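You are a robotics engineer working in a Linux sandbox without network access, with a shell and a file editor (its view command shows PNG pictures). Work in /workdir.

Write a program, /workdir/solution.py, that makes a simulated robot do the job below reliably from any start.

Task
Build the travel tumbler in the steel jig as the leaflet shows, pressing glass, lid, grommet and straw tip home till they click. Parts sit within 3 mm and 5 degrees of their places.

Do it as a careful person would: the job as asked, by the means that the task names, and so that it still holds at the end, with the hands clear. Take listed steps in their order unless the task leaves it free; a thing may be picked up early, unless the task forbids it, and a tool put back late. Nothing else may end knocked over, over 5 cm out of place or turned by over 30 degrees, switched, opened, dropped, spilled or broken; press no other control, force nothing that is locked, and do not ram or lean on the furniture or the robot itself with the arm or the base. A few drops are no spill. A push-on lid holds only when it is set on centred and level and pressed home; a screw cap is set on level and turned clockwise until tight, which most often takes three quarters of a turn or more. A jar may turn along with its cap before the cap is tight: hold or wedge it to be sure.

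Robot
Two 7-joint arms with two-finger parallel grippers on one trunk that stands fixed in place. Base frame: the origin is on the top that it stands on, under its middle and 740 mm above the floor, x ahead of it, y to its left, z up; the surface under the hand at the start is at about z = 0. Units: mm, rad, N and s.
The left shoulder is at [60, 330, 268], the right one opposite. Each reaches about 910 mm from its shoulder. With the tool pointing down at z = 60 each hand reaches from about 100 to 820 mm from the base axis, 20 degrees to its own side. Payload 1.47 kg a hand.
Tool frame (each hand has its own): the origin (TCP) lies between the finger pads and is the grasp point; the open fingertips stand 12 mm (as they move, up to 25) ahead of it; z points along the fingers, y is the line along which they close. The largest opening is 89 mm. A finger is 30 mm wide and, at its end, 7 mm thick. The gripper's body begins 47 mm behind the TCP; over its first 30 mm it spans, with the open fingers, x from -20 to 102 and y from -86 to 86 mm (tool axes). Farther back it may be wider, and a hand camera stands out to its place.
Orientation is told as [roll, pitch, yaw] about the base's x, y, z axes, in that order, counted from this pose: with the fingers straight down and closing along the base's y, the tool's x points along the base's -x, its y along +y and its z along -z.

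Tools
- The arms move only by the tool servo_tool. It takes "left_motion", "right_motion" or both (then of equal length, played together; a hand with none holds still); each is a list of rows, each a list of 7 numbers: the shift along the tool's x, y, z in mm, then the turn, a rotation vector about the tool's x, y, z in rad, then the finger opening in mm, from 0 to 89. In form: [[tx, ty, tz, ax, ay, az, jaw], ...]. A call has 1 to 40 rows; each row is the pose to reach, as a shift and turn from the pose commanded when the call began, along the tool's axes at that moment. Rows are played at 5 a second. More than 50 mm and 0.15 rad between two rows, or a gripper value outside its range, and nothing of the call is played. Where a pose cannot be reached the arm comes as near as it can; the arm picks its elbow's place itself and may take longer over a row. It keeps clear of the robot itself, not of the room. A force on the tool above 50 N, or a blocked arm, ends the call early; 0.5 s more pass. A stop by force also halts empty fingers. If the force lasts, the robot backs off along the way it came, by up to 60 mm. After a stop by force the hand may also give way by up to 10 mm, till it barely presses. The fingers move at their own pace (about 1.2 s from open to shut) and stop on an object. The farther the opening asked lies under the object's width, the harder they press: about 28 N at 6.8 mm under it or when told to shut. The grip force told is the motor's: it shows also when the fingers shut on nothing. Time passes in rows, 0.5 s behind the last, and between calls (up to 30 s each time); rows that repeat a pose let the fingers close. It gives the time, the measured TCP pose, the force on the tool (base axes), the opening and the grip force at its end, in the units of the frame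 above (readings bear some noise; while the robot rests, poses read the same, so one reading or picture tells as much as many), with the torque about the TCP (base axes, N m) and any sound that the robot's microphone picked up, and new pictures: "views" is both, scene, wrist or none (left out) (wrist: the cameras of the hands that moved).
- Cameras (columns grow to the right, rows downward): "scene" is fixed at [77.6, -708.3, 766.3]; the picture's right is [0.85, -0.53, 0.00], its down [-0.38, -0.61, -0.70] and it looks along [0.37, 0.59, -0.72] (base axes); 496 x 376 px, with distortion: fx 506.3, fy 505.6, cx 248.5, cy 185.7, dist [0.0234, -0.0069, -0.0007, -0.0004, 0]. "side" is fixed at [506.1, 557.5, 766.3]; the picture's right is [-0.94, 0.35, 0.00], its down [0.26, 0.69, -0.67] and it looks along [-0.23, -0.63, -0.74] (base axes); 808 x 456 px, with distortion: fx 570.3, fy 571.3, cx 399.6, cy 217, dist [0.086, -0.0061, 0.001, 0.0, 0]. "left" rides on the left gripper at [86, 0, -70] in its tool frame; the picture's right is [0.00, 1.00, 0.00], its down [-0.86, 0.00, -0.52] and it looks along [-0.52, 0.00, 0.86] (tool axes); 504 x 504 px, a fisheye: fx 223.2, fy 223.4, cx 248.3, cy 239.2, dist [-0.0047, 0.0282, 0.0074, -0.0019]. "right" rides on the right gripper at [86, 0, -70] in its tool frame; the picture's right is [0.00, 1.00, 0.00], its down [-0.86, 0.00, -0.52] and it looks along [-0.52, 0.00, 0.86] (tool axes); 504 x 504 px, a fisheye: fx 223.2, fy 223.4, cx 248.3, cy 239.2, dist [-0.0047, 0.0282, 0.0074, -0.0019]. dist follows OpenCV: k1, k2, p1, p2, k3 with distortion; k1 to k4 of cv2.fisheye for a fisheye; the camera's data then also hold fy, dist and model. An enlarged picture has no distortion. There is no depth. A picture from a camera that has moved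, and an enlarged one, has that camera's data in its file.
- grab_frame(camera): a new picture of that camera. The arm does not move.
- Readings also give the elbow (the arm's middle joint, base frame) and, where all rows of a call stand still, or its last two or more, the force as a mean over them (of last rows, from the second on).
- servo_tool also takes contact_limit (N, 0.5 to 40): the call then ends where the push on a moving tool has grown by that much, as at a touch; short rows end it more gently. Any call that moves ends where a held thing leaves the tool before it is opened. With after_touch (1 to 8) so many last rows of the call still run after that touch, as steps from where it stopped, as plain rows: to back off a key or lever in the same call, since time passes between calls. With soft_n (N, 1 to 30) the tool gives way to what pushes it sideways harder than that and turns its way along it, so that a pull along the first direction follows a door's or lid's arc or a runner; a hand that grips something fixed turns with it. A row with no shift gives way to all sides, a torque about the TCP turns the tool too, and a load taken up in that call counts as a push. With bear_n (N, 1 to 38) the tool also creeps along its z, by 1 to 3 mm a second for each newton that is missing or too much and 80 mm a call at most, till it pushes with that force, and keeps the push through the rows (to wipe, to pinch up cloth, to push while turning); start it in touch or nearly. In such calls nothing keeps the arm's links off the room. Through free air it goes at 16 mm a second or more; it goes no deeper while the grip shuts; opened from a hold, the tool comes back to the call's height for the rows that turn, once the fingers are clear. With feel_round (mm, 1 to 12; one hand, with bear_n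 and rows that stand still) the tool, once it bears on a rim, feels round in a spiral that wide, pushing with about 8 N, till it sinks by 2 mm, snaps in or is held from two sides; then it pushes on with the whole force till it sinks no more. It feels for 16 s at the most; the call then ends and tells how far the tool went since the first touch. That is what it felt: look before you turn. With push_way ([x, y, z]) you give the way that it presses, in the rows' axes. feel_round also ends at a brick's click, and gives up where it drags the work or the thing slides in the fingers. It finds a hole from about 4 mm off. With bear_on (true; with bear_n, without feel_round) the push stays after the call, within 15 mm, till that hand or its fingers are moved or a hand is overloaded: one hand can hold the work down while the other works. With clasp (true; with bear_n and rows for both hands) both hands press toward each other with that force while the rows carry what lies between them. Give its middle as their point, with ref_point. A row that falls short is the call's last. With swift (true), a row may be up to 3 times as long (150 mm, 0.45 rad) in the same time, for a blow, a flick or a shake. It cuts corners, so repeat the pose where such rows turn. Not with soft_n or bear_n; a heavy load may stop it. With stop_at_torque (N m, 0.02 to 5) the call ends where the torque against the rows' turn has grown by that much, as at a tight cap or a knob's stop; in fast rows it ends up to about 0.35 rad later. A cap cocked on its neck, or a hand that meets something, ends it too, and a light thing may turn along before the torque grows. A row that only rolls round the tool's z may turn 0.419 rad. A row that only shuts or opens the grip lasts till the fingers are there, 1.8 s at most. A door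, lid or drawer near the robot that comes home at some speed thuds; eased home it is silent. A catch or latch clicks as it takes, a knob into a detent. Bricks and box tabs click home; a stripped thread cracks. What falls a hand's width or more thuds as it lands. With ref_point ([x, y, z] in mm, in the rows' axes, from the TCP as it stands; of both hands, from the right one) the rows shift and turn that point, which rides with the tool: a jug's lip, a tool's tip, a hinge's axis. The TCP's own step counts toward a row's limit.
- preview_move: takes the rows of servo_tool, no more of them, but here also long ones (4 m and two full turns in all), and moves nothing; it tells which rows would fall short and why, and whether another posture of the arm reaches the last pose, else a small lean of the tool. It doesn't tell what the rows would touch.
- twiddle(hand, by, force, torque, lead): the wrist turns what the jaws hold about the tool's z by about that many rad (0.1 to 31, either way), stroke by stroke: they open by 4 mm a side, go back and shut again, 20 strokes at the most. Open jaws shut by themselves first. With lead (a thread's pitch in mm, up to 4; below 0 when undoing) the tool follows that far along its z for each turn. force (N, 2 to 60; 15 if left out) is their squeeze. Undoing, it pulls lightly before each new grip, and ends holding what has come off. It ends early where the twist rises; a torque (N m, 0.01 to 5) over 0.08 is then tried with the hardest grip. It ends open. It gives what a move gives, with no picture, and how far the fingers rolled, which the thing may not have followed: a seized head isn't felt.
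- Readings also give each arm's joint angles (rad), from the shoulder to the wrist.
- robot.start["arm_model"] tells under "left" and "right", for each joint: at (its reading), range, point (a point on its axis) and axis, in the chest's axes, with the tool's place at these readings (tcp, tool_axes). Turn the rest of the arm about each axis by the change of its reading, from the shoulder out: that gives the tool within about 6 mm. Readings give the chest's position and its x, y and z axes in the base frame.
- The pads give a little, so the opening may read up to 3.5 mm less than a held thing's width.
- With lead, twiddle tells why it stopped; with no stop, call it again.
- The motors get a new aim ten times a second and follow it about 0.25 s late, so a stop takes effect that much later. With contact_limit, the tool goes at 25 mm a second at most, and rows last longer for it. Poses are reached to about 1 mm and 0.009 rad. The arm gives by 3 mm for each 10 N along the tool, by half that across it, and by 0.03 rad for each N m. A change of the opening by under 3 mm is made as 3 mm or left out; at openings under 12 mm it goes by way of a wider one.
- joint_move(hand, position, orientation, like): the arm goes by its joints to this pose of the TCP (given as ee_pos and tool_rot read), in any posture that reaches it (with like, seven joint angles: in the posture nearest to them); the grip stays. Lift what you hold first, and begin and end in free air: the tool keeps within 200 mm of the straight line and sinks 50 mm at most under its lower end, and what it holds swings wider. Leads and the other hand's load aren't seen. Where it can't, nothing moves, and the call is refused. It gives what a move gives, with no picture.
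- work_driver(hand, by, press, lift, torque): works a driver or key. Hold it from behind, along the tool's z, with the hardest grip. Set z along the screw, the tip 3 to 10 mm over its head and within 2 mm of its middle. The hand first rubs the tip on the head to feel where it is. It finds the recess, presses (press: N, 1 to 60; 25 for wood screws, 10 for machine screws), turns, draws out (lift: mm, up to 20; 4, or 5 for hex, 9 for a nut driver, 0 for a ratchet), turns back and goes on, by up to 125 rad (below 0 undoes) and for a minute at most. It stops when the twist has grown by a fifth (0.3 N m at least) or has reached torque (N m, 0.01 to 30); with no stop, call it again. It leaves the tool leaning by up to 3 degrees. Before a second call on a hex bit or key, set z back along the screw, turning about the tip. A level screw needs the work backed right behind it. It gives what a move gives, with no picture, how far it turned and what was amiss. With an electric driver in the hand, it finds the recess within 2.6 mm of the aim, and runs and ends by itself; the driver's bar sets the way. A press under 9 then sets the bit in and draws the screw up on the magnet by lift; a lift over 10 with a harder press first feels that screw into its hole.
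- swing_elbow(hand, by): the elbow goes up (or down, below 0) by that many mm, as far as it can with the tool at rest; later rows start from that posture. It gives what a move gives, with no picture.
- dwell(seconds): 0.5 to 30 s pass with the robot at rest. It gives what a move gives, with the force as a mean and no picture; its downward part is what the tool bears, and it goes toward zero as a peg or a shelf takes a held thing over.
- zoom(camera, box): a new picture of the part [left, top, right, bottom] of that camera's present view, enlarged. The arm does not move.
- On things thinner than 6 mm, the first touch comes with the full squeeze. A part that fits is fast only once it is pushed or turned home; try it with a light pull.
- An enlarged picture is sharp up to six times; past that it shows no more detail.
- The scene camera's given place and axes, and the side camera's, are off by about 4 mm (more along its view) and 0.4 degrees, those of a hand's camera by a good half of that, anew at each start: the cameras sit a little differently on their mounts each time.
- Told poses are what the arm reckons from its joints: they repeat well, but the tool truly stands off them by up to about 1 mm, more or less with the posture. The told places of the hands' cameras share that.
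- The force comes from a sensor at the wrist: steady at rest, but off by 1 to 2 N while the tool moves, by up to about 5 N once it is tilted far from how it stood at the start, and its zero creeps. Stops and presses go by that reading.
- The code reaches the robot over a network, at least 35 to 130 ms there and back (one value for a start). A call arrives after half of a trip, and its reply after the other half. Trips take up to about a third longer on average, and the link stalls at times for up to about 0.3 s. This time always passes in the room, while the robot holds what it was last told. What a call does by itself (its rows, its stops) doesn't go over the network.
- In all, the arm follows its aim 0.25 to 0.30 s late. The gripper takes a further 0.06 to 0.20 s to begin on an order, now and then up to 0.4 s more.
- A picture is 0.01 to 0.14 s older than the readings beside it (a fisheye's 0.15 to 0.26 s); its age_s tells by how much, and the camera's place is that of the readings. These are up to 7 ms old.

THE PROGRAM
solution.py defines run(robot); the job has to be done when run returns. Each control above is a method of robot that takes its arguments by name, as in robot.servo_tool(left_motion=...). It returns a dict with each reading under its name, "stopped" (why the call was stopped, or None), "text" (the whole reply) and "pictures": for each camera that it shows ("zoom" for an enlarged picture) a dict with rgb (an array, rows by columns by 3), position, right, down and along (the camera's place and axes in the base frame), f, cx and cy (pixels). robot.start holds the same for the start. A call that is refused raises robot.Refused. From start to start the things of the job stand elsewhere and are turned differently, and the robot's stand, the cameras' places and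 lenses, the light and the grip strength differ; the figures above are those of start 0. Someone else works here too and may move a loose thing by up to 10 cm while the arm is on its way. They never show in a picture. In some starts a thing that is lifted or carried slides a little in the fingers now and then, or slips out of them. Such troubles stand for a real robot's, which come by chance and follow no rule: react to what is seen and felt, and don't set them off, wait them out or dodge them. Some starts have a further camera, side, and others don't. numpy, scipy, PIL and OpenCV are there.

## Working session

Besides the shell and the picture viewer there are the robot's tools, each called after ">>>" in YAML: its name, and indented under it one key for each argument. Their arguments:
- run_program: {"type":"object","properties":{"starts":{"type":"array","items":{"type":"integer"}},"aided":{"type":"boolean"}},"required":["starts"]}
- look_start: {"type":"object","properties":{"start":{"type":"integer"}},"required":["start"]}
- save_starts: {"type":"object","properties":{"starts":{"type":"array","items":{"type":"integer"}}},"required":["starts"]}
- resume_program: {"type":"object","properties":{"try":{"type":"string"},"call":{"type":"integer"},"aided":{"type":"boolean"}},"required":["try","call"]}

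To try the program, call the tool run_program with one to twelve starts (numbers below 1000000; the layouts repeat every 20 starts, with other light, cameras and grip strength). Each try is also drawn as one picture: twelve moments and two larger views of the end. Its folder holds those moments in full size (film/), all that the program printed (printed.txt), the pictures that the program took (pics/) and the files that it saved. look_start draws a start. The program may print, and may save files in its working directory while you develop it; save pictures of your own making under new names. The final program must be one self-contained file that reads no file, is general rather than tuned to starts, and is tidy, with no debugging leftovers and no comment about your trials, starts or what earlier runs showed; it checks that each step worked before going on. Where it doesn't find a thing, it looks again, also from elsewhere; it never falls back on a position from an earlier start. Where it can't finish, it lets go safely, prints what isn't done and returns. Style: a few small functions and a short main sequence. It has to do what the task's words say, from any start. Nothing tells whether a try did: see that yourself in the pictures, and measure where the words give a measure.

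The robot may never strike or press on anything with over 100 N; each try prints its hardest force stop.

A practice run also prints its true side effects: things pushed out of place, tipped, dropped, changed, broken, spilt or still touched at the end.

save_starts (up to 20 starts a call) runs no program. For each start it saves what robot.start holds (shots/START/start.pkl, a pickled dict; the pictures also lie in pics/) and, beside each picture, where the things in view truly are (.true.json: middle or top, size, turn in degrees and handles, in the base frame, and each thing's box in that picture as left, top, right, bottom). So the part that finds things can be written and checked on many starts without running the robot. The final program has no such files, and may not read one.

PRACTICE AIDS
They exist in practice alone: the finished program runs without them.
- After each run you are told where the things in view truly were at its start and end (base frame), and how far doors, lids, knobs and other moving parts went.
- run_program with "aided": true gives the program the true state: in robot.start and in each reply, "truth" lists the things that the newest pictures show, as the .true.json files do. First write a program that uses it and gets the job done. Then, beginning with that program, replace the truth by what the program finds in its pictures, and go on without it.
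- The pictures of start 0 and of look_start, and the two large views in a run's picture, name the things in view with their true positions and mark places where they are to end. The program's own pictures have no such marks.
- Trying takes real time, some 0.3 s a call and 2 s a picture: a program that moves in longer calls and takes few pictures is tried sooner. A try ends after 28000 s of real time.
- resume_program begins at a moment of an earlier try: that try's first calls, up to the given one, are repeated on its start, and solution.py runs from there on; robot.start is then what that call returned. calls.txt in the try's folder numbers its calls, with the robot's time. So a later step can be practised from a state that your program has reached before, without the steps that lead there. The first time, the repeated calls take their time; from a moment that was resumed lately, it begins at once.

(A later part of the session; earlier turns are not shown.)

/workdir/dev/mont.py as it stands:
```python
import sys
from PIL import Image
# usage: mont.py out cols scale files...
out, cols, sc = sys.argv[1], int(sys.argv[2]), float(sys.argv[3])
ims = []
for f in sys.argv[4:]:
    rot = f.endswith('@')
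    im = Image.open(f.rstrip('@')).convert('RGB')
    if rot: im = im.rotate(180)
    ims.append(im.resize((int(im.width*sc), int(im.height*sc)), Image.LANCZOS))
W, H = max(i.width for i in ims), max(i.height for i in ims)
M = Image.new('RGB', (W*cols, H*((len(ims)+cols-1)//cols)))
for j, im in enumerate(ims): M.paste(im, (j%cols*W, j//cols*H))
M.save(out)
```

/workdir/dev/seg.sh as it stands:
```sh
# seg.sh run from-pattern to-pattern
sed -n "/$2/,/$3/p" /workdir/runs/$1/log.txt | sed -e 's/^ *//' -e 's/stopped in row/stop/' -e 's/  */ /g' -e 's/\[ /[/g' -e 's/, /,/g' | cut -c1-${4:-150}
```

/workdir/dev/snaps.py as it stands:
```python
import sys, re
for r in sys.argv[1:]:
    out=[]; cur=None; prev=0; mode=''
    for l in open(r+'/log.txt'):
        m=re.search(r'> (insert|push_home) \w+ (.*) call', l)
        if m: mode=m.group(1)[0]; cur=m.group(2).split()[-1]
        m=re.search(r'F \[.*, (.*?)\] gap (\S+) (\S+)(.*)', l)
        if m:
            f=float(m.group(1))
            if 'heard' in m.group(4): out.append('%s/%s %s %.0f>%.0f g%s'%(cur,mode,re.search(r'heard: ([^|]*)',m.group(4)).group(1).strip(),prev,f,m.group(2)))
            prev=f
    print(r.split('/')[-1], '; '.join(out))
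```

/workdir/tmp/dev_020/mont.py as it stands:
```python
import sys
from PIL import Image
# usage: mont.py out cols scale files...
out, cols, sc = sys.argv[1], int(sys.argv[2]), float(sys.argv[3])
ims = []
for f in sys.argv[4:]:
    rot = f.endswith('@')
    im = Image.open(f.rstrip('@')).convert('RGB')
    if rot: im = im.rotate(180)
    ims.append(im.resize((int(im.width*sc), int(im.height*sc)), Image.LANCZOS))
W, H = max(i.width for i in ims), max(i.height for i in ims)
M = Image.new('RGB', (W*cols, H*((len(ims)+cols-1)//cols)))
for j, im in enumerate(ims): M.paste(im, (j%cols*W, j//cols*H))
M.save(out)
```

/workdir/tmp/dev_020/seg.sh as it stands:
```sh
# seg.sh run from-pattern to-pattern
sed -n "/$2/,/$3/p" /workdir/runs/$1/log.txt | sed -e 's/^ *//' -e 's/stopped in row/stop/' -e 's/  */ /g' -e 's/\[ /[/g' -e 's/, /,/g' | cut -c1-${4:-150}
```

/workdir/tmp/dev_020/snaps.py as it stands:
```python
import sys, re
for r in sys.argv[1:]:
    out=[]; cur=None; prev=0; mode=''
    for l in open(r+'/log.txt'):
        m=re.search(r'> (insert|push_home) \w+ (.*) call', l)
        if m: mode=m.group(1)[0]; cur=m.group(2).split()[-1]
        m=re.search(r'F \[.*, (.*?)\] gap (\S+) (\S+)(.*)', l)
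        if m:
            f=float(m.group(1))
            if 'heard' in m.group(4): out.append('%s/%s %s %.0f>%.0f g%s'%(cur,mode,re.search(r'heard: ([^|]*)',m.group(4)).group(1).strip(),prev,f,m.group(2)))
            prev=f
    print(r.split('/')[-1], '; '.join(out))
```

>>> run_program:
  starts: [3,4,6,7,11,12]
  aided: true

```text
start 3: the program ran to its end; ended at 607 s after 377 calls; force stops 0; side effects: none; picture: runs/023_start3/film.png
truly, at the start (base frame, mm): steel jig middle [226.0, 146.0, 11.0], turned 136.0 degrees; silicone boot middle [232.0, 347.0, 19.0], turned 93.0 degrees; cork band middle [342.0, 352.0, 26.0], turned 93.0 degrees; carry ring middle [228.0, 439.0, 11.0], turned 153.0 degrees; long steel straw middle [357.0, -187.0, 103.0], turned 91.0 degrees; slim tumbler glass middle [337.0, 446.0, 70.0], turned 93.0 degrees; tumbler lid middle [356.0, -95.0, 19.0], turned 91.0 degrees; straw grommet middle [246.0, -96.0, 15.0], turned 91.0 degrees; straw tip middle [247.0, -188.0, 21.0], turned 91.0 degrees; tumbler leaflet middle [548.0, 171.0, 133.0], turned -95.0 degrees; red body tray middle [285.0, 396.0, 7.0], turned -87.0 degrees; red lid tray middle [302.0, -142.0, 15.0], turned -89.0 degrees; tea towel middle [440.0, -399.0, 23.0], its own corners [[573.0, -312.0, 22.0], [556.0, -396.0, 1.0], [343.0, -436.0, 1.0], [463.0, -372.0, 45.0]], 24% lying open
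truly, at the end (base frame, mm): steel jig middle [226.0, 146.0, 11.0], turned 136.0 degrees; silicone boot middle [226.0, 147.0, 26.0], turned 59.0 degrees; cork band middle [226.0, 147.0, 95.0], turned 91.0 degrees; carry ring middle [226.0, 136.0, 122.0], turned -92.0 degrees; long steel straw middle [226.0, 146.0, 118.0], turned 105.0 degrees; slim tumbler glass middle [226.0, 147.0, 81.0], turned 93.0 degrees; tumbler lid middle [226.0, 147.0, 151.0], turned 91.0 degrees; straw grommet middle [226.0, 147.0, 164.0], turned 90.0 degrees; straw tip middle [227.0, 147.0, 219.0], turned 90.0 degrees; tea towel middle [440.0, -399.0, 23.0], its own corners [[573.0, -312.0, 22.0], [556.0, -396.0, 1.0], [343.0, -436.0, 1.0], [463.0, -372.0, 45.0]], 24% lying open; red body tray middle [285.0, 396.0, 7.0], turned -87.0 degrees; tumbler leaflet middle [548.0, 171.0, 133.0], turned -95.0 degrees
The tumbler is built.

start 4: the program ran to its end; ended at 742 s after 416 calls; force stops 0; side effects: none; picture: runs/023_start4/film.png
truly, at the start (base frame, mm): steel jig middle [286.0, -123.0, 11.0], turned -170.0 degrees; silicone boot middle [288.0, 133.0, 19.0], turned 84.0 degrees; cork band middle [397.0, 122.0, 26.0], turned 84.0 degrees; carry ring middle [297.0, 226.0, 11.0], turned 144.0 degrees; long steel straw middle [406.0, -378.0, 103.0], turned 91.0 degrees; slim tumbler glass middle [407.0, 215.0, 70.0], turned 84.0 degrees; tumbler lid middle [405.0, -286.0, 19.0], turned 91.0 degrees; straw grommet middle [295.0, -287.0, 15.0], turned 91.0 degrees; straw tip middle [296.0, -379.0, 21.0], turned 91.0 degrees; tumbler leaflet middle [605.0, -32.0, 133.0], turned -88.0 degrees; tea towel middle [490.0, -599.0, 23.0], its own corners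 [[623.0, -512.0, 22.0], [606.0, -596.0, 1.0], [393.0, -636.0, 1.0], [514.0, -572.0, 45.0]], 24% lying open; red body tray middle [347.0, 174.0, 7.0], turned -96.0 degrees; red lid tray middle [351.0, -334.0, 15.0], turned -89.0 degrees
truly, at the end (base frame, mm): steel jig middle [286.0, -122.0, 11.0], turned -170.0 degrees; silicone boot middle [286.0, -122.0, 26.0], turned 82.0 degrees; cork band middle [287.0, -122.0, 95.0], turned 25.0 degrees; carry ring middle [286.0, -133.0, 122.0], turned -91.0 degrees; long steel straw middle [286.0, -122.0, 118.0], turned 99.0 degrees; slim tumbler glass middle [286.0, -122.0, 81.0], turned 79.0 degrees; tumbler lid middle [286.0, -122.0, 151.0], turned 91.0 degrees; straw grommet middle [286.0, -122.0, 164.0], turned 126.0 degrees; straw tip middle [286.0, -122.0, 219.0], turned 91.0 degrees; red lid tray middle [351.0, -334.0, 15.0], turned -89.0 degrees; tea towel middle [490.0, -599.0, 23.0], its own corners [[623.0, -512.0, 22.0], [606.0, -596.0, 1.0], [393.0, -636.0, 1.0], [514.0, -572.0, 45.0]], 24% lying open; red body tray middle [347.0, 174.0, 7.0], turned -96.0 degrees
Trying again: the boot does not go in
Trying again: the cork band is not where it was
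The tumbler is built.

start 6: the program ran to its end; ended at 568 s after 332 calls; force stops 0; side effects: none; picture: runs/023_start6/film.png
truly, at the start (base frame, mm): steel jig middle [293.0, 4.0, 11.0], turned -14.0 degrees; silicone boot middle [278.0, 231.0, 19.0], turned 91.0 degrees; cork band middle [388.0, 233.0, 26.0], turned 91.0 degrees; carry ring middle [277.0, 324.0, 11.0], turned 151.0 degrees; long steel straw middle [398.0, -266.0, 103.0], turned 94.0 degrees; slim tumbler glass middle [387.0, 327.0, 70.0], turned 91.0 degrees; tumbler lid middle [392.0, -174.0, 19.0], turned 94.0 degrees; straw grommet middle [282.0, -181.0, 15.0], turned 94.0 degrees; straw tip middle [288.0, -273.0, 21.0], turned 94.0 degrees; red lid tray middle [340.0, -224.0, 15.0], turned -86.0 degrees; tumbler leaflet middle [587.0, -4.0, 133.0], turned -92.0 degrees; red body tray middle [332.0, 279.0, 7.0], turned -89.0 degrees
truly, at the end (base frame, mm): steel jig middle [293.0, 4.0, 11.0], turned -14.0 degrees; silicone boot middle [293.0, 4.0, 26.0], turned 92.0 degrees; cork band middle [294.0, 5.0, 95.0], turned 92.0 degrees; carry ring middle [293.0, -7.0, 122.0], turned -89.0 degrees; long steel straw middle [292.0, 3.0, 118.0], turned 100.0 degrees; slim tumbler glass middle [293.0, 4.0, 81.0], turned 93.0 degrees; tumbler lid middle [293.0, 4.0, 151.0], turned 94.0 degrees; straw grommet middle [293.0, 4.0, 164.0], turned 90.0 degrees; straw tip middle [294.0, 6.0, 219.0], turned 93.0 degrees; tea towel middle [490.0, -499.0, 23.0], its own corners [[623.0, -412.0, 22.0], [606.0, -496.0, 1.0], [393.0, -536.0, 1.0], [514.0, -472.0, 45.0]], 24% lying open; red body tray middle [332.0, 279.0, 7.0], turned -89.0 degrees; red lid tray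 middle [340.0, -224.0, 15.0], turned -86.0 degrees
The tumbler is built.

start 7: the program ran to its end; ended at 537 s after 290 calls; force stops 0; side effects: none; picture: runs/023_start7/film.png
truly, at the start (base frame, mm): steel jig middle [243.0, 47.0, 11.0], turned -21.0 degrees; silicone boot middle [232.0, 219.0, 19.0], turned 84.0 degrees; cork band middle [341.0, 207.0, 26.0], turned 84.0 degrees; carry ring middle [242.0, 311.0, 11.0], turned 144.0 degrees; long steel straw middle [347.0, -241.0, 103.0], turned 90.0 degrees; slim tumbler glass middle [351.0, 300.0, 70.0], turned 84.0 degrees; tumbler lid middle [348.0, -149.0, 19.0], turned 90.0 degrees; straw grommet middle [238.0, -148.0, 15.0], turned 90.0 degrees; straw tip middle [237.0, -240.0, 21.0], turned 90.0 degrees; tumbler leaflet middle [550.0, 54.0, 133.0], turned -89.0 degrees; red lid tray middle [293.0, -195.0, 15.0], turned -90.0 degrees; tea towel middle [440.0, -499.0, 23.0], its own corners [[573.0, -412.0, 22.0], [556.0, -496.0, 1.0], [343.0, -536.0, 1.0], [464.0, -472.0, 45.0]], 24% lying open; red body tray middle [291.0, 259.0, 7.0], turned -96.0 degrees
truly, at the end (base frame, mm): steel jig middle [243.0, 48.0, 11.0], turned -21.0 degrees; silicone boot middle [244.0, 48.0, 26.0], turned 73.0 degrees; cork band middle [244.0, 48.0, 95.0], turned 85.0 degrees; carry ring middle [244.0, 37.0, 122.0], turned -88.0 degrees; long steel straw middle [243.0, 47.0, 118.0], turned 86.0 degrees; slim tumbler glass middle [244.0, 48.0, 81.0], turned 84.0 degrees; tumbler lid middle [244.0, 48.0, 151.0], turned 85.0 degrees; straw grommet middle [244.0, 48.0, 164.0], turned 90.0 degrees; straw tip middle [244.0, 48.0, 220.0], turned 90.0 degrees; tea towel middle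 [440.0, -499.0, 23.0], its own corners [[573.0, -412.0, 22.0], [556.0, -496.0, 1.0], [343.0, -536.0, 1.0], [464.0, -472.0, 45.0]], 24% lying open; red body tray middle [291.0, 259.0, 7.0], turned -96.0 degrees; red lid tray middle [293.0, -195.0, 15.0], turned -90.0 degrees
The tumbler is built.

start 11: the program ran to its end; ended at 750 s after 448 calls; force stops 0; side effects: none; picture: runs/023_start11/film.png
truly, at the start (base frame, mm): steel jig middle [355.0, 82.0, 11.0], turned 170.0 degrees; silicone boot middle [237.0, 264.0, 19.0], turned 87.0 degrees; cork band middle [347.0, 258.0, 26.0], turned 87.0 degrees; carry ring middle [242.0, 356.0, 11.0], turned 147.0 degrees; long steel straw middle [351.0, -200.0, 103.0], turned 96.0 degrees; slim tumbler glass middle [352.0, 352.0, 70.0], turned 87.0 degrees; tumbler lid middle [340.0, -108.0, 19.0], turned 96.0 degrees; straw grommet middle [231.0, -121.0, 15.0], turned 96.0 degrees; straw tip middle [241.0, -212.0, 21.0], turned 96.0 degrees; tumbler leaflet middle [547.0, 70.0, 133.0], turned -87.0 degrees; red lid tray middle [291.0, -161.0, 15.0], turned -84.0 degrees; red body tray middle [295.0, 308.0, 7.0], turned -93.0 degrees; tea towel middle [440.0, -449.0, 23.0], its own corners [[573.0, -362.0, 22.0], [556.0, -446.0, 1.0], [343.0, -486.0, 1.0], [463.0, -422.0, 45.0]], 24% lying open
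truly, at the end (base frame, mm): steel jig middle [355.0, 82.0, 11.0], turned 170.0 degrees; silicone boot middle [355.0, 83.0, 26.0], turned 57.0 degrees; cork band middle [355.0, 83.0, 95.0], turned 81.0 degrees; carry ring middle [355.0, 72.0, 122.0], turned -89.0 degrees; long steel straw middle [355.0, 80.0, 118.0], turned 105.0 degrees; slim tumbler glass middle [355.0, 83.0, 81.0], turned 85.0 degrees; tumbler lid middle [355.0, 83.0, 151.0], turned 96.0 degrees; straw grommet middle [355.0, 83.0, 164.0], turned 91.0 degrees; straw tip middle [356.0, 86.0, 219.0], turned 93.0 degrees; tea towel middle [440.0, -449.0, 23.0], its own corners [[573.0, -362.0, 22.0], [556.0, -446.0, 1.0], [343.0, -486.0, 1.0], [463.0, -422.0, 45.0]], 24% lying open; red body tray middle [295.0, 308.0, 7.0], turned -93.0 degrees
Trying again: the boot does not go in
The tumbler is built.

start 12: the program ran to its end; ended at 612 s after 337 calls; force stops 0; side effects: none; picture: runs/023_start12/film.png
truly, at the start (base frame, mm): steel jig middle [401.0, -50.0, 11.0], turned -83.0 degrees; silicone boot middle [280.0, 167.0, 19.0], turned 89.0 degrees; cork band middle [390.0, 164.0, 26.0], turned 89.0 degrees; carry ring middle [282.0, 260.0, 11.0], turned 149.0 degrees; long steel straw middle [400.0, -314.0, 103.0], turned 95.0 degrees; slim tumbler glass middle [392.0, 258.0, 70.0], turned 89.0 degrees; tumbler lid middle [393.0, -222.0, 19.0], turned 95.0 degrees; straw grommet middle [283.0, -231.0, 15.0], turned 95.0 degrees; straw tip middle [290.0, -323.0, 21.0], turned 95.0 degrees; tumbler leaflet middle [600.0, -52.0, 133.0], turned -91.0 degrees; red lid tray middle [341.0, -274.0, 15.0], turned -85.0 degrees; red body tray middle [336.0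, 213.0, 7.0], turned -91.0 degrees; tea towel middle [490.0, -549.0, 23.0], its own corners [[623.0, -462.0, 22.0], [606.0, -546.0, 1.0], [393.0, -586.0, 1.0], [514.0, -522.0, 45.0]], 24% lying open
truly, at the end (base frame, mm): steel jig middle [401.0, -50.0, 11.0], turned -83.0 degrees; silicone boot middle [402.0, -50.0, 26.0], turned 89.0 degrees; cork band middle [402.0, -50.0, 95.0], turned 89.0 degrees; carry ring middle [402.0, -62.0, 122.0], turned -89.0 degrees; long steel straw middle [402.0, -50.0, 118.0], turned 98.0 degrees; slim tumbler glass middle [402.0, -50.0, 81.0], turned 89.0 degrees; tumbler lid middle [402.0, -50.0, 151.0], turned 125.0 degrees; straw grommet middle [402.0, -50.0, 164.0], turned 84.0 degrees; straw tip middle [402.0, -50.0, 219.0], turned 94.0 degrees; tea towel middle [490.0, -549.0, 23.0], its own corners [[623.0, -462.0, 22.0], [606.0, -546.0, 1.0], [393.0, -586.0, 1.0], [514.0, -522.0, 45.0]], 24% lying open; red lid tray middle [341.0, -274.0, 15.0], turned -85.0 degrees; red body tray middle [336.0, 213.0, 7.0], turned -91.0 degrees
Trying again: the boot slipped out of the fingers
The tumbler is built.
```

```bash
cd /workdir && sh dev/seg.sh 023_start4 'install left boot' 'PRINT' 135 | grep -v '^> [bls]\|^< s\|choose' | sed -n '10,52p'; sh dev/seg.sh 023_start12 'install left boot' 'PRINT' 150 | grep -v '^> [bls]\|^< s\|choose' | sed -n '9,32p'
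```

```text
. l 10 t133 [261.2,134.5,43.5] [-0.1 0. 90. ] F [-0.2,-0.4,0.2] gap 29.9 0.0 
. l 3 t135 [261.1,134.5,43.4] [-0.1 0. 90. ] F [-0.3,-0.5,0.3] gap 5.3 26.7 
. l 7 t137 [261.2,134.4,73.4] [-0.1 0. 89.9] F [-0.4,-0.2,-0.2] gap 5.3 26.8 
> insert left call 60
. l 2 t138 [260.8,133.8,89.4] [-0.1 0. 90. ] F [-0.5,-0.4,-0.2] gap 5.3 26.4 
. l 8 t140 [260.5,-95.9,88.8] [0. -0.1 90. ] F [-0.4,0.0,-0.2] gap 5.3 26.7 
fit boot m0.72 mid [278.1 -96.3 67.6] moved [-0.6 -0.3 3.2] tilt [-0.5 -0.3] ERR [-8.9 -0.3 3.6] T 0 87.0 #63 0.3s
fit boot m0.63 mid [278.5 -95.4 66.5] moved [-0.1 0.5 8.1] tilt [-0.5 -0.4] ERR [-8.5 0.6 2.5] T 0 87.0 #63 0.2s
fit boot m0.66 mid [278.2 -96. 67.1] moved [-0.4 0. 14.7] tilt [-0.6 -0.2] ERR [-8.8 0. 3.1] T 0 87.0 #63 0.2s
fit jig m0.91 mid [285.1 -121.5 11. ] moved [-1.2 1.8 0. ] tilt [-0.1 -0.1] ERR [-0.9 1.5 0. ] T 0 -170.0 #63 0.1s
. l 2 t142 [260.2,-94.9,88.7] [0.6 0.3 90. ] F [-0.4,-0.2,-0.2] gap 4.8 26.2 
. l 2 t143 [259.8,-93.9,86.4] [0.6 0.3 89.9] F [-0.1,-0.2,-0.2] gap 4.8 26.6 
fit boot m0.74 mid [277.3 -94. 65.1] moved [0.1 0.4 0.1] tilt [0.2 -0.2] ERR [-8.7 -0. 3.1] T 1 87.0 #66 0.3s
fit boot m0.73 mid [277.5 -93.7 64.3] moved [0.3 0.8 5.3] tilt [0.2 0.1] ERR [-8.5 0.3 2.3] T 1 87.0 #66 0.3s
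fit boot m0.76 mid [277.5 -93.6 64.2] moved [0.4 0.9 11.2] tilt [0.2 0. ] ERR [-8.5 0.4 2.2] T 1 87.0 #66 0.2s
fit jig m0.91 mid [285.6 -121.6 11. ] moved [0.6 -0.1 -0.1] tilt [-0.1 -0.1] ERR [-0.4 1.4 -0. ] T 0 -170.0 #66 0.1s
. l 2 t145 [260.4,-122.0,86.6] [0.6 0.3 90. ] F [-0.1,-0.2,-0.3] gap 4.8 26.4 
. l 5 t147 [260.5,-122.3,68.2] [0.6 0.3 90. ] F [-0.1,0.2,0.3] gap 4.8 26.9 
. l 3 t148 [260.7,-122.4,62.7] [0.6 0.3 90. ] F [-0.1,-0.3,0.0] gap 4.8 26.4 
. l 9 t150 [260.7,-123.2,56.8] [0.5 0.3 89.9] F [0.3,-1.0,0.9] gap 4.8 26.1 stop 5 (left hand)
. l 2 t151 [260.8,-123.1,57.0] [0.5 0.4 89.9] F [-0.4,-2.8,2.5] gap 4.8 26.6 
< lower False
. l 2 t152 [259.9,-121.3,69.9] [0.6 0.3 89.9] F [-0.1,-0.4,0.1] gap 4.8 26.3 
. l 2 t153 [260.1,-121.9,87.0] [0.6 0.3 90. ] F [-0.1,-0.3,-0.4] gap 4.8 26.2 
. l 2 t154 [260.4,-95.3,86.7] [0.6 0.3 90. ] F [-0.1,-0.2,0.0] gap 4.8 25.9 
fit boot m0.81 mid [277.7 -94.3 63.7] moved [-0.4 0.6 -0.8] tilt [0.3 0.1] ERR [-8.3 0.7 1.7] T 1 87.0 #75 0.3s
fit boot m0.81 mid [277.7 -94.3 63.6] moved [-0.3 0.7 5.1] tilt [0.3 0.2] ERR [-8.3 0.7 1.6] T 1 87.0 #75 0.2s
fit boot m0.80 mid [277.8 -94.2 63.5] moved [-0.3 0.7 11. ] tilt [0.3 0.2] ERR [-8.2 0.8 1.5] T 1 87.0 #75 0.2s
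fit jig m0.88 mid [285.3 -121.5 10.6] moved [-0.4 0.2 -0.3] tilt [-0.1 -0.1] ERR [-0.7 1.5 -0.4] T 0 -170.0 #75 0.1s
. l 2 t156 [261.1,-122.6,86.4] [0.6 0.3 90. ] F [-0.3,0.0,0.1] gap 4.8 26.5 
. l 5 t158 [260.1,-122.6,68.7] [0.6 0.3 90. ] F [0.0,-0.4,-0.1] gap 4.8 26.1 
. l 3 t159 [260.8,-122.5,62.9] [0.6 0.3 90. ] F [-0.3,-0.3,-0.1] gap 4.8 26.7 
. l 9 t160 [260.8,-123.0,56.7] [0.5 0.3 89.9] F [0.1,-0.6,0.4] gap 4.8 26.8 stop 5 (left hand)
. l 2 t161 [261.0,-123.0,56.6] [0.5 0.4 90. ] F [0.0,0.7,2.6] gap 4.8 26.5 
< lower False
. l 2 t162 [260.2,-122.7,69.6] [0.6 0.3 90. ] F [-0.1,-0.4,-0.2] gap 4.8 26.3 
. l 2 t163 [259.9,-122.8,87.5] [0.6 0.3 90. ] F [-0.4,-0.1,-0.1] gap 4.8 25.6 
. l 2 t164 [260.1,-96.0,87.5] [0.6 0.3 90. ] F [-0.2,-0.8,-0.1] gap 4.8 26.3 
fit boot m0.80 mid [277.1 -95.1 64.7] moved [-0.4 -0.1 0.3] tilt [0.3 0. ] ERR [-8.9 0.9 1.7] T 1 87.0 #84 0.3s
fit boot m0.79 mid [277.1 -95.1 64.6] moved [-0.3 -0.1 6.2] tilt [0.3 0. ] ERR [-8.9 0.9 1.6] T 1 87.0 #84 0.2s
fit boot m0.75 mid [277.2 -94.8 64. ] moved [-0.2 0.2 11.6] tilt [0.4 0.3] ERR [-8.8 1.2 1. ] T 1 87.0 #84 0.2s
fit jig m0.92 mid [285.5 -121.7 10.7] moved [0.2 -0.2 0.1] tilt [-0.1 -0.1] ERR [-0.5 1.3 -0.3] T 0 -170.0 #84 0.1s
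. l 2 t166 [262.1,-121.9,87.1] [0.3 0.3 89.9] F [-0.3,-0.4,-0.2] gap 4.8 26.2 
. l 2 t128 [254.0,168.1,69.6] [-0.1 -0.1 90.1] F [-0.3,-0.4,0.0] gap 29.9 0.0 
. l 10 t130 [254.8,167.4,42.9] [-0.1 -0.1 90.1] F [-0.1,-0.3,0.0] gap 29.9 0.1 
. l 3 t132 [254.8,167.4,42.8] [-0.1 -0.1 90.1] F [-0.1,-0.2,0.0] gap 5.0 27.0 
. l 6 t134 [254.5,167.2,73.0] [-0.1 -0.1 90. ] F [-0.4,-0.1,-0.5] gap 5.0 26.5 
> insert left call 59
. l 2 t135 [254.1,167.9,89.1] [-0.1 -0.1 90.1] F [-0.2,-0.2,-0.3] gap 5.0 26.2 
. l 8 t137 [375.5,-24.6,88.9] [-0.1 -0.1 90. ] F [-0.3,-0.1,-0.4] gap 5.0 26.7 
fit boot m0.74 mid [394. -24.8 67. ] moved [0.3 -0.8 2.3] tilt [-0.4 -0.5] ERR [-8. -0.8 2. ] T 0 89.0 #62 0.3s
fit boot m0.76 mid [394. -24.7 66.7] moved [0.4 -0.7 8.1] tilt [-0.3 -0.4] ERR [-8. -0.7 1.7] T 0 89.0 #62 0.3s
fit boot m0.78 mid [394.1 -24.6 66.5] moved [0.4 -0.6 13.9] tilt [-0.3 -0.3] ERR [-7.9 -0.6 1.5] T 0 89.0 #62 0.3s
fit jig m0.87 mid [401.2 -49. 10.9] moved [0.7 1. -0.1] tilt [0. 0.] ERR [0.2 1. -0.1] T 0 -83.0 #62 0.1s
. l 2 t139 [374.6,-49.0,88.7] [0. -0.1 90. ] F [-0.4,-0.4,-0.2] gap 4.7 26.4 
. l 6 t141 [374.1,-48.5,68.9] [0. -0.1 90. ] F [-0.4,-0.1,-0.1] gap 4.7 25.9 
. l 3 t142 [375.6,-49.2,62.3] [0. -0.1 90. ] F [-0.4,-0.2,-0.2] gap 4.7 26.5 
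. l 9 t144 [375.3,-49.2,56.9] [-0.1 0.2 89.9] F [0.4,-1.6,-0.3] gap 4.7 26.4 stop 6 (left hand)
. l 2 t145 [375.3,-49.7,56.4] [-0.3 0.1 89.8] F [0.9,-2.4,1.8] gap 4.7 26.7 
. l 2 t146 [375.5,-49.7,56.0] [-0.3 0.1 89.8] F [0.9,-2.4,3.6] gap 4.7 26.5 
< lower False
. l 2 t148 [374.9,-48.6,68.0] [-0.1 0. 89.9] F [-0.1,-0.2,-0.4] gap 4.7 26.0 
. l 2 t149 [375.0,-49.5,87.5] [-0.1 0.1 89.9] F [-0.4,-0.1,-0.2] gap 4.7 26.3 
. l 2 t150 [374.5,-22.8,87.4] [-0.1 0. 89.9] F [-0.3,-0.2,-0.3] gap 4.7 26.1 
fit boot m0.71 mid [393.2 -21.9 63.3] moved [0.1 1. -1.7] tilt [0. 0.1] ERR [-7.8 1.1 0.3] T 0 89.0 #72 0.3s
fit boot m0.71 mid [393.2 -21.9 63.3] moved [0.1 1. 4.3] tilt [-0. 0.1] ERR [-7.8 1.1 0.3] T 0 89.0 #72 0.2s
fit boot m0.73 mid [393.3 -21.8 63.1] moved [0.1 1. 10.1] tilt [0. 0.1] ERR [-7.7 1.2 0.1] T 0 89.0 #72 0.2s
```

```bash
cd /workdir && sh dev/seg.sh 023_start12 'install left boot' 'install left glass' 170 | grep -v '^> [b]\|^< s\|choose' | sed -n '38,200p' | grep -v '^fit.*\] ERR' | grep -v '^\. l [0-9]* t[0-9]* \[[0-9.,-]*,[34][0-9][0-9]\.' | tail -32; for s in 3 6 7; do sh dev/seg.sh 023_start$s 'install left boot' 'settle' 120 | grep '^\. \|lower' | tail -8; done
```

```text
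> lower left call 81
. l 2 t163 [376.3,-48.8,88.6] [-0.1 0. 89.9] F [-0.2,0.1,0.0] gap 0.0 22.7 stop 2 (left hand): the held thing left the tool; the commanded pose is now the measured one
! lower Trouble the boot slipped out of the fingers
! insert Trouble the boot slipped out of the fingers
PRINT Trying again: the boot slipped out of the fingers
> recover left boot call 82
. l 3 t165 [376.3,-48.7,88.6] [-0.1 0. 89.9] F [-0.1,0.1,-0.1] gap 29.9 0.1 
> follow_jig left call 83
> search left (jig) call 83
likeliest jig [400. -48.9 0. ] 1.11
< follow_jig False
> locate left boot call 88
> search left (boot) call 88
likeliest boot [413.3 -188.8 0. ] 0.16
> search left (boot) call 93
likeliest boot [392. 164. 0.] 0.44
> search left (boot) call 97
likeliest boot [532. -159.9 0. ] 0.20
> search left (boot) call 102
likeliest boot [390.5 171.5 0. ] 0.44
> search left (boot) call 107
likeliest boot [298.9 252.9 0. ] 0.41
> search left (boot) call 112
likeliest boot [297.1 252.9 0. ] 0.41
> search left (boot) call 117
likeliest boot [296.1 242.1 0. ] 0.42
> search left (boot) call 121
likeliest boot [388.9 169.1 0. ] 0.44
. l 25 t219 [401.6,-48.6,207.5] [-0.1 0. 89.9] F [-0.1,-0.1,-0.1] gap 29.9 0.1 
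. l 24 t224 [401.3,-48.8,94.3] [-0.1 0. 89.9] F [-0.1,-0.2,-0.2] gap 29.9 0.0 
> settle left boot call 128
> install left glass call 129
. l 5 t158 [253.7,144.2,72.4] [-0.9 -6.6 90.1] F [0.3,-0.5,-0.1] gap 4.8 26.1 
. l 3 t159 [254.1,144.1,66.5] [-0.9 -6.6 90.1] F [0.1,-0.5,0.2] gap 4.8 26.3 
. l 9 t161 [253.9,144.4,57.9] [-1. -6.6 90.1] F [0.3,-0.3,-0.3] gap 4.8 26.5 stop 6 (left hand)
. l 2 t162 [253.9,144.6,57.9] [-0.7 -6.5 90. ] F [-1.3,0.9,3.9] gap 4.8 26.5 
< lower True
. l 2 t163 [252.6,142.6,58.7] [-0.9 -6.5 90. ] F [0.2,-0.1,0.2] gap 4.8 26.1 
. l 3 t164 [252.6,142.6,58.7] [-0.9 -6.5 90. ] F [0.2,-0.4,0.2] gap 24.0 0.1 
. l 5 t166 [252.7,142.3,96.4] [-0.9 -6.5 90. ] F [0.1,-0.4,-0.2] gap 24.0 0.1 
. l 5 t139 [267.8,4.2,71.1] [0.2 0.1 90.1] F [0.2,0.0,-0.4] gap 4.8 26.5 
. l 3 t140 [267.6,4.3,65.3] [0.2 0.1 90.1] F [-0.1,-0.3,0.1] gap 4.8 26.3 
. l 9 t142 [268.0,4.4,56.8] [0.2 0.1 90.1] F [0.0,1.1,0.9] gap 4.8 25.9 stop 6 (left hand)
. l 2 t143 [267.9,4.4,56.8] [0. 0.1 90.3] F [1.4,2.9,2.8] gap 4.8 26.3 
< lower True
. l 2 t144 [267.4,4.7,57.3] [0. 0. 90.4] F [2.7,2.0,1.0] gap 4.8 26.0 
. l 3 t146 [266.6,3.8,56.1] [0. 0. 89.9] F [0.4,0.0,0.3] gap 24.1 0.0 
. l 5 t148 [266.7,3.7,96.5] [0. 0. 89.9] F [0.4,-0.1,0.4] gap 24.1 0.0 
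. l 2 t176 [267.2,47.1,52.5] [-0.4 0.6 90.1] F [0.3,-0.9,0.1] gap 4.7 26.5 
. l 2 t177 [267.3,47.4,51.0] [-0.4 0.6 90.1] F [0.1,0.1,-0.4] gap 4.7 26.1 
. l 2 t178 [267.3,47.2,50.4] [-0.4 0.6 90.1] F [-0.1,0.1,0.4] gap 4.7 26.3 
. l 2 t180 [267.1,46.6,50.2] [-0.1 0.5 90.2] F [-3.4,-0.9,5.8] gap 4.7 26.4 
< lower True
. l 2 t181 [267.7,47.1,50.0] [-0.3 0.4 89.8] F [-2.5,2.2,0.9] gap 4.7 26.5 
. l 3 t182 [268.6,46.5,50.1] [-0.3 0.4 89.8] F [-0.2,0.2,-0.1] gap 24.1 0.0 
. l 5 t184 [268.7,46.3,91.6] [-0.3 0.5 89.8] F [0.2,0.1,-0.4] gap 24.1 0.0 
```

```bash
cd /workdir && grep -h 'WATCH\|TILTED' runs/023_*/log.txt | sed 's/^ *//' | head -20; python dev/snaps.py runs/023_* | cut -c1-200; sh dev/seg.sh 023_start11 'install right straw tip' 'aim_loop' 140 | grep -v '^> [bls]\|^< s\|choose' | sed -n '10,60p'
```

```text
WATCH ring yaw -86.0 -> -89.0 #238
WATCH moved band [397.0, 122.0, 26.0] [375.0, 205.0, 26.0]
WATCH ring yaw -97.0 -> -92.0 #264
023_start11 None/ snap 16>18 g48.5; None/ snap 17>19 g54.4; 0/p snap 24>26 g0.0; 0/p snap 15>13 g14.8
023_start12 0/p snap 14>2 g38.5; 0/p snap 18>19 g54.7; 0/p snap 26>28 g0.0; 0/p snap 6>6 g14.8
023_start3 None/ snap 21>21 g48.3; 0/p snap 19>22 g0.0; 0/p snap 25>28 g0.0; 0/p snap 6>6 g14.7
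023_start4 None/ snap 19>19 g47.5; 0/p snap 21>22 g0.0; 0/p snap 12>14 g0.0; 0/p snap 6>6 g14.7
023_start6 None/ snap 16>18 g48.4; None/ snap 21>23 g54.9; 0/p snap 22>24 g0.0; 0/p snap 11>9 g14.8
023_start7 None/ snap 20>20 g47.9; None/ snap 13>15 g54.7; 0/p snap 11>14 g0.0; 0/p snap 8>5 g14.8
. r 3 t694 [241.5,-210.6,33.5] [-0.1 0.4 -90. ] F [-0.2,-0.3,0.2] gap 14.8 22.1 
. r 7 t696 [241.9,-210.7,64.0] [-0.1 0.4 -90. ] F [0.2,-0.2,0.0] gap 14.8 22.5 
> insert right call 417
. r 10 t699 [241.3,-211.9,283.9] [-0.1 0.4 -90. ] F [-0.2,-0.3,0.1] gap 14.8 21.8 
. r 10 t702 [355.8,79.5,285.3] [-0.4 1. -90.1] F [0.0,-0.1,0.1] gap 14.8 22.4 
fit straw tip m0.83 mid [355.6 77.3 272.7] moved [-0.1 -1.1 0.1] tilt [0.1 -0.5] ERR [-0.4 -1.7 -1.3] T 1 93.0 #420 0.1s
fit straw tip m0.82 mid [355.6 77.3 272.7] moved [-0.1 -1.2 6. ] tilt [0.1 -0.6] ERR [-0.4 -1.7 -1.3] T 1 93.0 #420 0.1s
fit straw tip m0.34 mid [355.5 72.3 264.4] moved [-0.1 -6.2 3.8] tilt [0.5 7. ] ERR [-0.5 -6.7 -9.6] T 1 93.0 #420 0.1s
fit straw tip m0.26 mid [355.6 74.4 257.9] moved [0. -4.2 3.3] tilt [0.7 4.2] ERR [-0.4 -4.6 -16.1] T 1 93.0 #420 0.1s
fit straw tip m0.13 mid [356.2 84.8 243.5] moved [0.6 6.2 -5.2] tilt [-0.2 -2.4] ERR [0.2 5.8 -30.5] T 1 93.0 #420 0.1s
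fit straw m0.78 mid [355.7 83.6 115.6] moved [0.6 -0. -0.1] tilt [-0. 1.1] ERR [0.7 3.6 -2.4] T 4 103.0 #420 0.1s
. r 2 t703 [355.8,88.1,285.3] [-0.4 1. -90.1] F [-0.2,-0.2,0.4] gap 14.8 22.2 
. r 8 t706 [356.4,87.8,251.9] [-0.4 1. -90.1] F [-0.3,-0.3,-0.1] gap 14.8 21.9 
. r 3 t707 [356.2,87.7,245.9] [-0.4 1. -90.1] F [0.2,-0.2,0.0] gap 14.8 22.5 
. r 9 t708 [356.5,88.1,238.9] [-0.4 1. -90.1] F [-0.6,-0.2,-0.3] gap 14.8 22.0 stop 5 (right hand)
. r 2 t710 [355.6,87.7,239.1] [-0.3 1.1 -90.1] F [-0.3,-0.4,2.9] gap 14.8 22.1 
. r 2 t711 [355.9,88.0,238.6] [-0.3 1.1 -90.1] F [-0.2,-0.2,3.9] gap 14.8 22.1 
. r 2 t712 [355.5,87.6,236.4] [-0.3 1.1 -90.1] F [-0.1,-0.3,3.6] gap 14.8 22.3 
. r 2 t713 [356.3,88.2,236.1] [-0.2 1.2 -90.1] F [-0.4,-0.3,5.8] gap 14.8 21.8 
. r 2 t714 [356.4,87.7,235.9] [-0.2 1.2 -90.1] F [-0.4,-0.3,6.0] gap 14.8 22.0 
. r 2 t715 [356.2,88.3,235.7] [-0.2 1.2 -90.1] F [-0.2,-0.6,7.1] gap 14.8 22.5 
< lower True
. r 2 t716 [355.4,87.2,235.1] [-0.1 1.3 -90.1] F [-0.1,-0.2,8.2] gap 14.8 22.1 
. r 2 t717 [356.3,87.1,234.8] [-0.1 1.4 -90. ] F [-0.3,-0.3,9.7] gap 14.8 22.1 
. r 2 t718 [356.6,86.7,234.4] [0. 1.5 -90. ] F [-0.4,-0.1,11.4] gap 14.8 21.8 
. r 2 t719 [355.8,86.8,234.0] [0.1 1.5 -90.1] F [-0.1,-0.2,12.6] gap 14.8 21.9 
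. r 2 t720 [355.8,86.5,233.3] [0.2 1.7 -90. ] F [-0.2,0.1,14.9] gap 14.8 22.5 
. r 2 t721 [355.7,86.0,230.0] [0.1 1.6 -90. ] F [-0.1,0.5,13.4] gap 14.8 22.2 heard: snap
. r 2 t722 [355.7,86.3,230.5] [-0.3 1.1 -90.1] F [0.0,0.2,2.7] gap 14.8 22.0 
. r 3 t724 [355.7,85.8,228.7] [-0.3 1.1 -90.1] F [-0.2,-0.2,0.0] gap 30.8 0.0 
. r 6 t726 [355.7,85.0,284.5] [-0.3 1.1 -90.1] F [-0.3,-0.2,0.1] gap 30.8 0.1 
fit straw tip m0.88 mid [356. 86.2 219. ] moved [0.3 0.7 0. ] tilt [0.3 0.9] ERR [-0. 0.2 0. ] T 1 93.0 #440 0.1s
fit straw tip m0.87 mid [356. 85.7 218.2] moved [0.5 1.5 0.3] tilt [0.3 0.5] ERR [-0. -0.3 -0.8] T 1 93.0 #440 0.1s
. r 3 t728 [355.7,84.7,330.2] [-0.3 1.1 -90.1] F [-0.1,0.0,-0.3] gap 30.8 0.1 
. r 18 t732 [349.4,-480.1,326.3] [-0.2 0.5 -90.1] F [-0.3,-0.2,0.3] gap 30.8 0.1 
> aim_loop left call 442
```

```bash
cd /workdir && sh dev/seg.sh 023_start11 'install right straw call' 'install right straw tip' 140 | grep -v '^> [bl]\|^< s\|choose' | sed -n '8,60p'; for s in 3 4 6 7 12; do sh dev/seg.sh 023_start$s 'settle right straw call' 'END' 140 | grep 'fit straw m\|fit straw tip m0.[89]' | sed -n '1p;$p' ; done
```

```text
. r 2 t558 [350.1,-202.7,232.1] [0.2 0.8 -90. ] F [0.0,0.3,0.6] gap 29.9 0.1 
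. r 17 t562 [350.7,-201.9,186.3] [0.1 0.8 -90. ] F [-0.1,-0.2,0.3] gap 29.9 0.1 
. r 3 t564 [350.7,-201.9,186.4] [0.1 0.8 -90. ] F [0.1,-0.1,0.3] gap 8.0 27.8 
. r 6 t566 [350.4,-202.3,216.3] [0.2 0.8 -90. ] F [0.2,-0.3,0.2] gap 8.0 27.6 
> insert right call 314
. r 9 t568 [350.5,-203.1,407.1] [0.1 0.8 -90. ] F [-0.1,-0.3,0.0] gap 8.0 27.9 
. r 11 t571 [399.8,137.6,408.7] [0. 0.5 -90.1] F [-0.1,-0.6,0.3] gap 8.0 28.2 
> sight right grommet call 316
fit straw m0.91 mid [399.8 137.9 324.1] moved [-0.1 0.4 3.9] tilt [-0.1 0.1] ERR [-0.2 -1.1 -0.9] T 0 97.0 #317 0.1s
fit straw m0.52 mid [400.1 143.9 322.1] moved [0.2 6.3 7.9] tilt [-0.4 -6.2] ERR [0.1 4.9 -2.9] T 0 97.0 #317 0.1s
fit straw m0.56 mid [399.9 135.8 309.8] moved [-0. -1.8 1.6] tilt [-0.1 1.5] ERR [-0.1 -3.2 -15.2] T 0 97.0 #317 0.1s
fit straw m0.58 mid [399.9 134.8 305.6] moved [-0. -2.8 3.5] tilt [-0.1 1.7] ERR [-0.1 -4.2 -19.4] T 0 97.0 #317 0.1s
fit straw m0.66 mid [399.9 134.9 290.8] moved [-0.1 -2.7 -5.4] tilt [-0. 4.5] ERR [-0.1 -4.1 -34.2] T 0 97.0 #317 0.1s
fit straw m0.67 mid [399.9 133.7 288.7] moved [-0.1 -4. -1.5] tilt [-0. 4.1] ERR [-0.1 -5.3 -36.3] T 0 97.0 #317 0.1s
fit grommet m0.53 mid [355.7 82.9 164.4] moved [-0.1 0.1 0.5] tilt [-0.2 1.1] ERR [0.7 0.9 0.4] T 0 92.0 #317 0.1s
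. r 2 t573 [399.9,136.8,408.2] [-0.3 0.9 -90. ] F [-0.2,-0.2,0.3] gap 8.0 28.1 
. r 2 t574 [400.0,136.5,404.9] [-0.2 0.9 -90. ] F [0.0,-0.1,0.5] gap 8.0 28.1 
> sight right grommet call 319
fit straw m0.85 mid [399.5 137.9 320.1] moved [-0.2 0.5 -0.2] tilt [0.1 -0.2] ERR [0.5 -1.1 -0.9] T 0 97.0 #320 0.1s
fit straw m0.86 mid [399.5 137.8 319.9] moved [-0.2 0.3 5.6] tilt [0.1 -0.2] ERR [0.5 -1.2 -1.1] T 0 97.0 #320 0.1s
fit straw m0.61 mid [399.5 135.7 313.9] moved [-0.1 -1.9 5.6] tilt [0.2 -0.4] ERR [0.5 -3.3 -7.1] T 0 97.0 #320 0.1s
fit straw m0.57 mid [399.5 135.7 302.8] moved [-0.1 -1.9 0.5] tilt [0.2 1.6] ERR [0.5 -3.3 -18.2] T 0 97.0 #320 0.1s
fit straw m0.64 mid [399.4 135.5 292.7] moved [-0.2 -2.1 -3.6] tilt [0.2 3.3] ERR [0.4 -3.5 -28.3] T 0 97.0 #320 0.1s
fit straw m0.63 mid [399.4 134.4 285.3] moved [-0.2 -3.2 -5. ] tilt [0.2 4. ] ERR [0.4 -4.6 -35.7] T 0 97.0 #320 0.1s
fit grommet m0.56 mid [355.8 83.4 165. ] moved [0.1 0.6 0.6] tilt [-0.2 1.1] ERR [0.8 1.4 1. ] T 0 92.0 #320 0.1s
. r 3 t576 [355.8,82.3,403.9] [-0.2 0.9 -90.1] F [0.3,-0.1,0.3] gap 8.0 28.0 
. r 9 t579 [355.9,82.6,367.3] [-0.2 0.9 -90. ] F [0.2,-0.2,0.1] gap 8.0 27.5 
. r 3 t580 [355.7,82.5,361.2] [-0.2 0.9 -90. ] F [0.2,-0.2,0.3] gap 8.0 28.2 
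. r 38 t582 [356.4,82.9,353.2] [-0.2 0.8 -90.1] F [0.0,-0.5,0.7] gap 8.0 28.7 stop 6 (right hand)
. r 2 t583 [356.4,82.8,353.0] [-0.2 0.8 -90.1] F [0.1,-0.5,2.7] gap 8.0 28.2 
. r 2 t584 [356.1,82.7,349.2] [-0.3 0.8 -90.1] F [0.0,-0.3,0.0] gap 8.0 28.1 
. r 2 t585 [356.1,82.6,348.1] [-0.2 0.8 -90.1] F [-0.1,-0.3,0.3] gap 8.0 27.7 
. r 2 t586 [356.1,82.8,345.4] [-0.2 0.8 -90. ] F [-0.1,-0.2,0.2] gap 8.0 27.8 
. r 2 t587 [356.2,82.5,344.6] [-0.2 0.8 -90. ] F [-0.1,-0.3,-0.1] gap 8.0 28.1 
. r 2 t588 [356.2,82.6,341.9] [-0.2 0.8 -90. ] F [0.0,-0.4,0.3] gap 8.0 28.2 
. r 2 t589 [356.1,82.5,341.1] [-0.2 0.9 -90.1] F [0.0,-0.3,0.0] gap 8.0 28.5 
. r 2 t590 [356.2,82.7,338.5] [-0.2 0.9 -90. ] F [-0.1,-0.2,0.0] gap 8.0 28.5 
. r 2 t591 [356.3,82.6,337.5] [-0.2 0.9 -90. ] F [-0.1,-0.5,0.2] gap 8.0 27.9 
. r 2 t592 [355.3,82.0,335.3] [-0.2 0.9 -90. ] F [0.2,-0.6,-0.3] gap 8.0 28.0 
. r 2 t593 [356.8,81.6,333.7] [-0.2 0.9 -90. ] F [0.0,-0.5,0.0] gap 8.0 27.8 
. r 2 t594 [356.2,82.3,331.4] [-0.2 0.8 -90. ] F [-0.1,-0.6,-0.1] gap 8.0 27.7 
. r 2 t595 [356.0,82.4,330.3] [-0.2 0.9 -90. ] F [-0.1,-0.3,0.0] gap 8.0 28.1 
. r 2 t596 [356.2,82.5,328.2] [-0.2 0.9 -90.1] F [0.3,-0.1,0.3] gap 8.0 27.8 
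. r 2 t598 [356.1,82.4,326.1] [-0.2 0.9 -90.1] F [0.2,0.0,0.3] gap 8.0 27.7 
. r 2 t599 [356.2,82.5,325.1] [-0.2 0.9 -90.1] F [0.4,-0.1,0.3] gap 8.0 27.8 
. r 2 t600 [356.2,82.4,322.9] [-0.2 0.9 -90. ] F [0.3,-0.2,0.1] gap 8.0 28.2 
. r 2 t601 [356.2,82.5,320.2] [-0.3 0.9 -90. ] F [0.0,-0.4,0.2] gap 8.0 28.5 
. r 2 t602 [355.9,82.4,319.0] [-0.2 0.9 -90.1] F [-0.1,-0.2,0.3] gap 8.0 28.4 
. r 2 t603 [356.1,82.2,316.7] [-0.3 0.9 -90.1] F [0.2,-0.1,0.2] gap 8.0 28.1 
. r 2 t604 [357.2,82.7,315.6] [-0.3 0.8 -90.1] F [0.0,-0.4,0.1] gap 8.0 27.8 
. r 2 t605 [355.7,83.1,313.4] [-0.2 0.8 -90. ] F [0.4,-0.2,-0.1] gap 8.0 27.8 
. r 2 t606 [355.9,82.3,312.6] [-0.2 0.9 -90.1] F [0.4,-0.1,0.0] gap 8.0 27.9 
. r 2 t607 [356.7,82.9,310.1] [-0.3 0.8 -90.1] F [0.1,-0.3,-0.1] gap 8.0 27.9 
fit straw m0.87 mid [226.8 147.3 118.1] moved [0. 1.2 0.6] tilt [0.2 -0.6] ERR [0.8 0.3 0.1] T 0 106.0 #342 0.1s
fit straw tip m0.92 mid [227.9 145.8 219.7] moved [0.6 -0.5 1.1] tilt [0.3 0.4] ERR [0.9 -1.2 0.7] T 0 90.0 #369 0.1s
fit straw m0.95 mid [286.9 -120.1 118. ] moved [0.5 1.5 0.5] tilt [-0.1 -1. ] ERR [-0.1 1.9 0. ] T 0 99.0 #381 0.1s
fit straw tip m0.92 mid [286. -122.4 219.6] moved [-0.6 -0.7 1. ] tilt [-1.2 0.1] ERR [-0. -0.4 0.6] T 1 91.0 #408 0.1s
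fit straw m0.90 mid [293.6 6.9 117.7] moved [0.8 2. 0.2] tilt [0.1 -0.9] ERR [-0.4 1.9 -0.3] T 0 100.0 #295 0.1s
fit straw tip m0.92 mid [293.9 6. 218.1] moved [0.5 1.3 -0.3] tilt [0.2 1. ] ERR [-0.1 0. -0.9] T 1 93.0 #324 0.1s
fit straw m0.95 mid [244.5 49.2 118. ] moved [0.2 1.4 0.5] tilt [0. -0.6] ERR [0.5 1.2 -0. ] T 0 90.0 #255 0.1s
fit straw tip m0.93 mid [244.3 47.5 219.8] moved [-0.2 -0.3 0.6] tilt [-0.1 0. ] ERR [0.3 -0.5 -0.2] T 0 90.0 #282 0.1s
fit straw m0.92 mid [401. -48.5 117.7] moved [-0.4 1. 0.2] tilt [0.1 -0.6] ERR [-1. 1.5 -0.3] T 0 98.0 #302 0.1s
fit straw tip m0.94 mid [401.9 -50.1 219.7] moved [0.6 -0.1 1.1] tilt [0.3 0.3] ERR [-0.1 -0.1 0.7] T 0 94.0 #329 0.1s
```

```bash
cd /workdir && sh dev/seg.sh 023_start11 'install right straw call' 'install right straw tip' 140 | grep -v '^> [bl]\|^< s\|choose' | tail -22 | head -14; sh dev/seg.sh 023_start11 'install right straw call' 'install right straw tip' 140 | grep -n 'lower\|fit straw' | tail -5; cd runs/023_start11; python ../../dev/mont.py /workdir/tmp/m.png 3 0.8 fit317_grommet.jpg $(ls fit*_straw.jpg | tail -2)
```

```text
< lower True
. r 2 t658 [356.0,82.7,227.6] [-0.3 0.9 -90. ] F [0.1,-0.4,-0.1] gap 8.0 28.0 
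. r 3 t659 [356.0,82.6,227.5] [-0.3 0.9 -90.1] F [0.0,-0.3,0.1] gap 23.6 0.0 
. r 7 t661 [355.9,82.9,289.9] [-0.2 0.9 -90. ] F [0.1,-0.2,0.2] gap 23.6 0.1 
> settle right straw call 397
fit straw m0.89 mid [355.7 84.6 114.4] moved [-0.1 1. -3.1] tilt [0.1 0.4] ERR [0.7 4.6 -3.6] T 4 103.0 #398 0.1s
fit straw m0.29 mid [355.6 84.5 135. ] moved [0.2 0.5 -7.6] tilt [0.3 0.1] ERR [0.6 4.5 17. ] T 4 103.0 #398 0.1s
> push_home right straw 0 call 398
. r 3 t663 [356.0,82.9,289.7] [-0.3 0.9 -90. ] F [-0.1,-0.3,0.2] gap 0.0 22.8 
. r 3 t665 [355.6,83.4,252.0] [0. 0.4 -90. ] F [-0.1,-0.2,0.2] gap 0.0 22.8 
. r 2 t666 [355.7,83.6,245.3] [0. 0.4 -90. ] F [0.0,-0.2,0.2] gap 0.0 22.3 
. r 5 t667 [355.8,84.1,239.4] [0. 0.4 -90. ] F [0.0,-0.4,0.8] gap 0.0 22.5 stop 5 (right hand)
. r 2 t668 [356.0,84.3,239.3] [0. 0.5 -90. ] F [0.1,-0.4,3.3] gap 0.0 22.4 
. r 2 t669 [355.8,83.6,239.2] [0.1 0.6 -90. ] F [0.1,-0.1,4.7] gap 0.0 22.3 
114:< lower True
119:fit straw m0.89 mid [355.7 84.6 114.4] moved [-0.1 1. -3.1] tilt [0.1 0.4] ERR [0.7 4.6 -3.6] T 4 103.0 #398 0.1s
120:fit straw m0.29 mid [355.6 84.5 135. ] moved [0.2 0.5 -7.6] tilt [0.3 0.1] ERR [0.6 4.5 17. ] T 4 103.0 #398 0.1s
134:fit straw m0.88 mid [355.1 83.7 115.7] moved [-0.6 0. -1.8] tilt [0.2 1.3] ERR [0.1 3.7 -2.3] T 4 103.0 #409 0.1s
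135:fit straw m0.87 mid [355.2 85.1 116.2] moved [-0.5 0.5 1.8] tilt [0.1 0.7] ERR [0.2 5.1 -1.8] T 4 103.0 #409 0.1s
```

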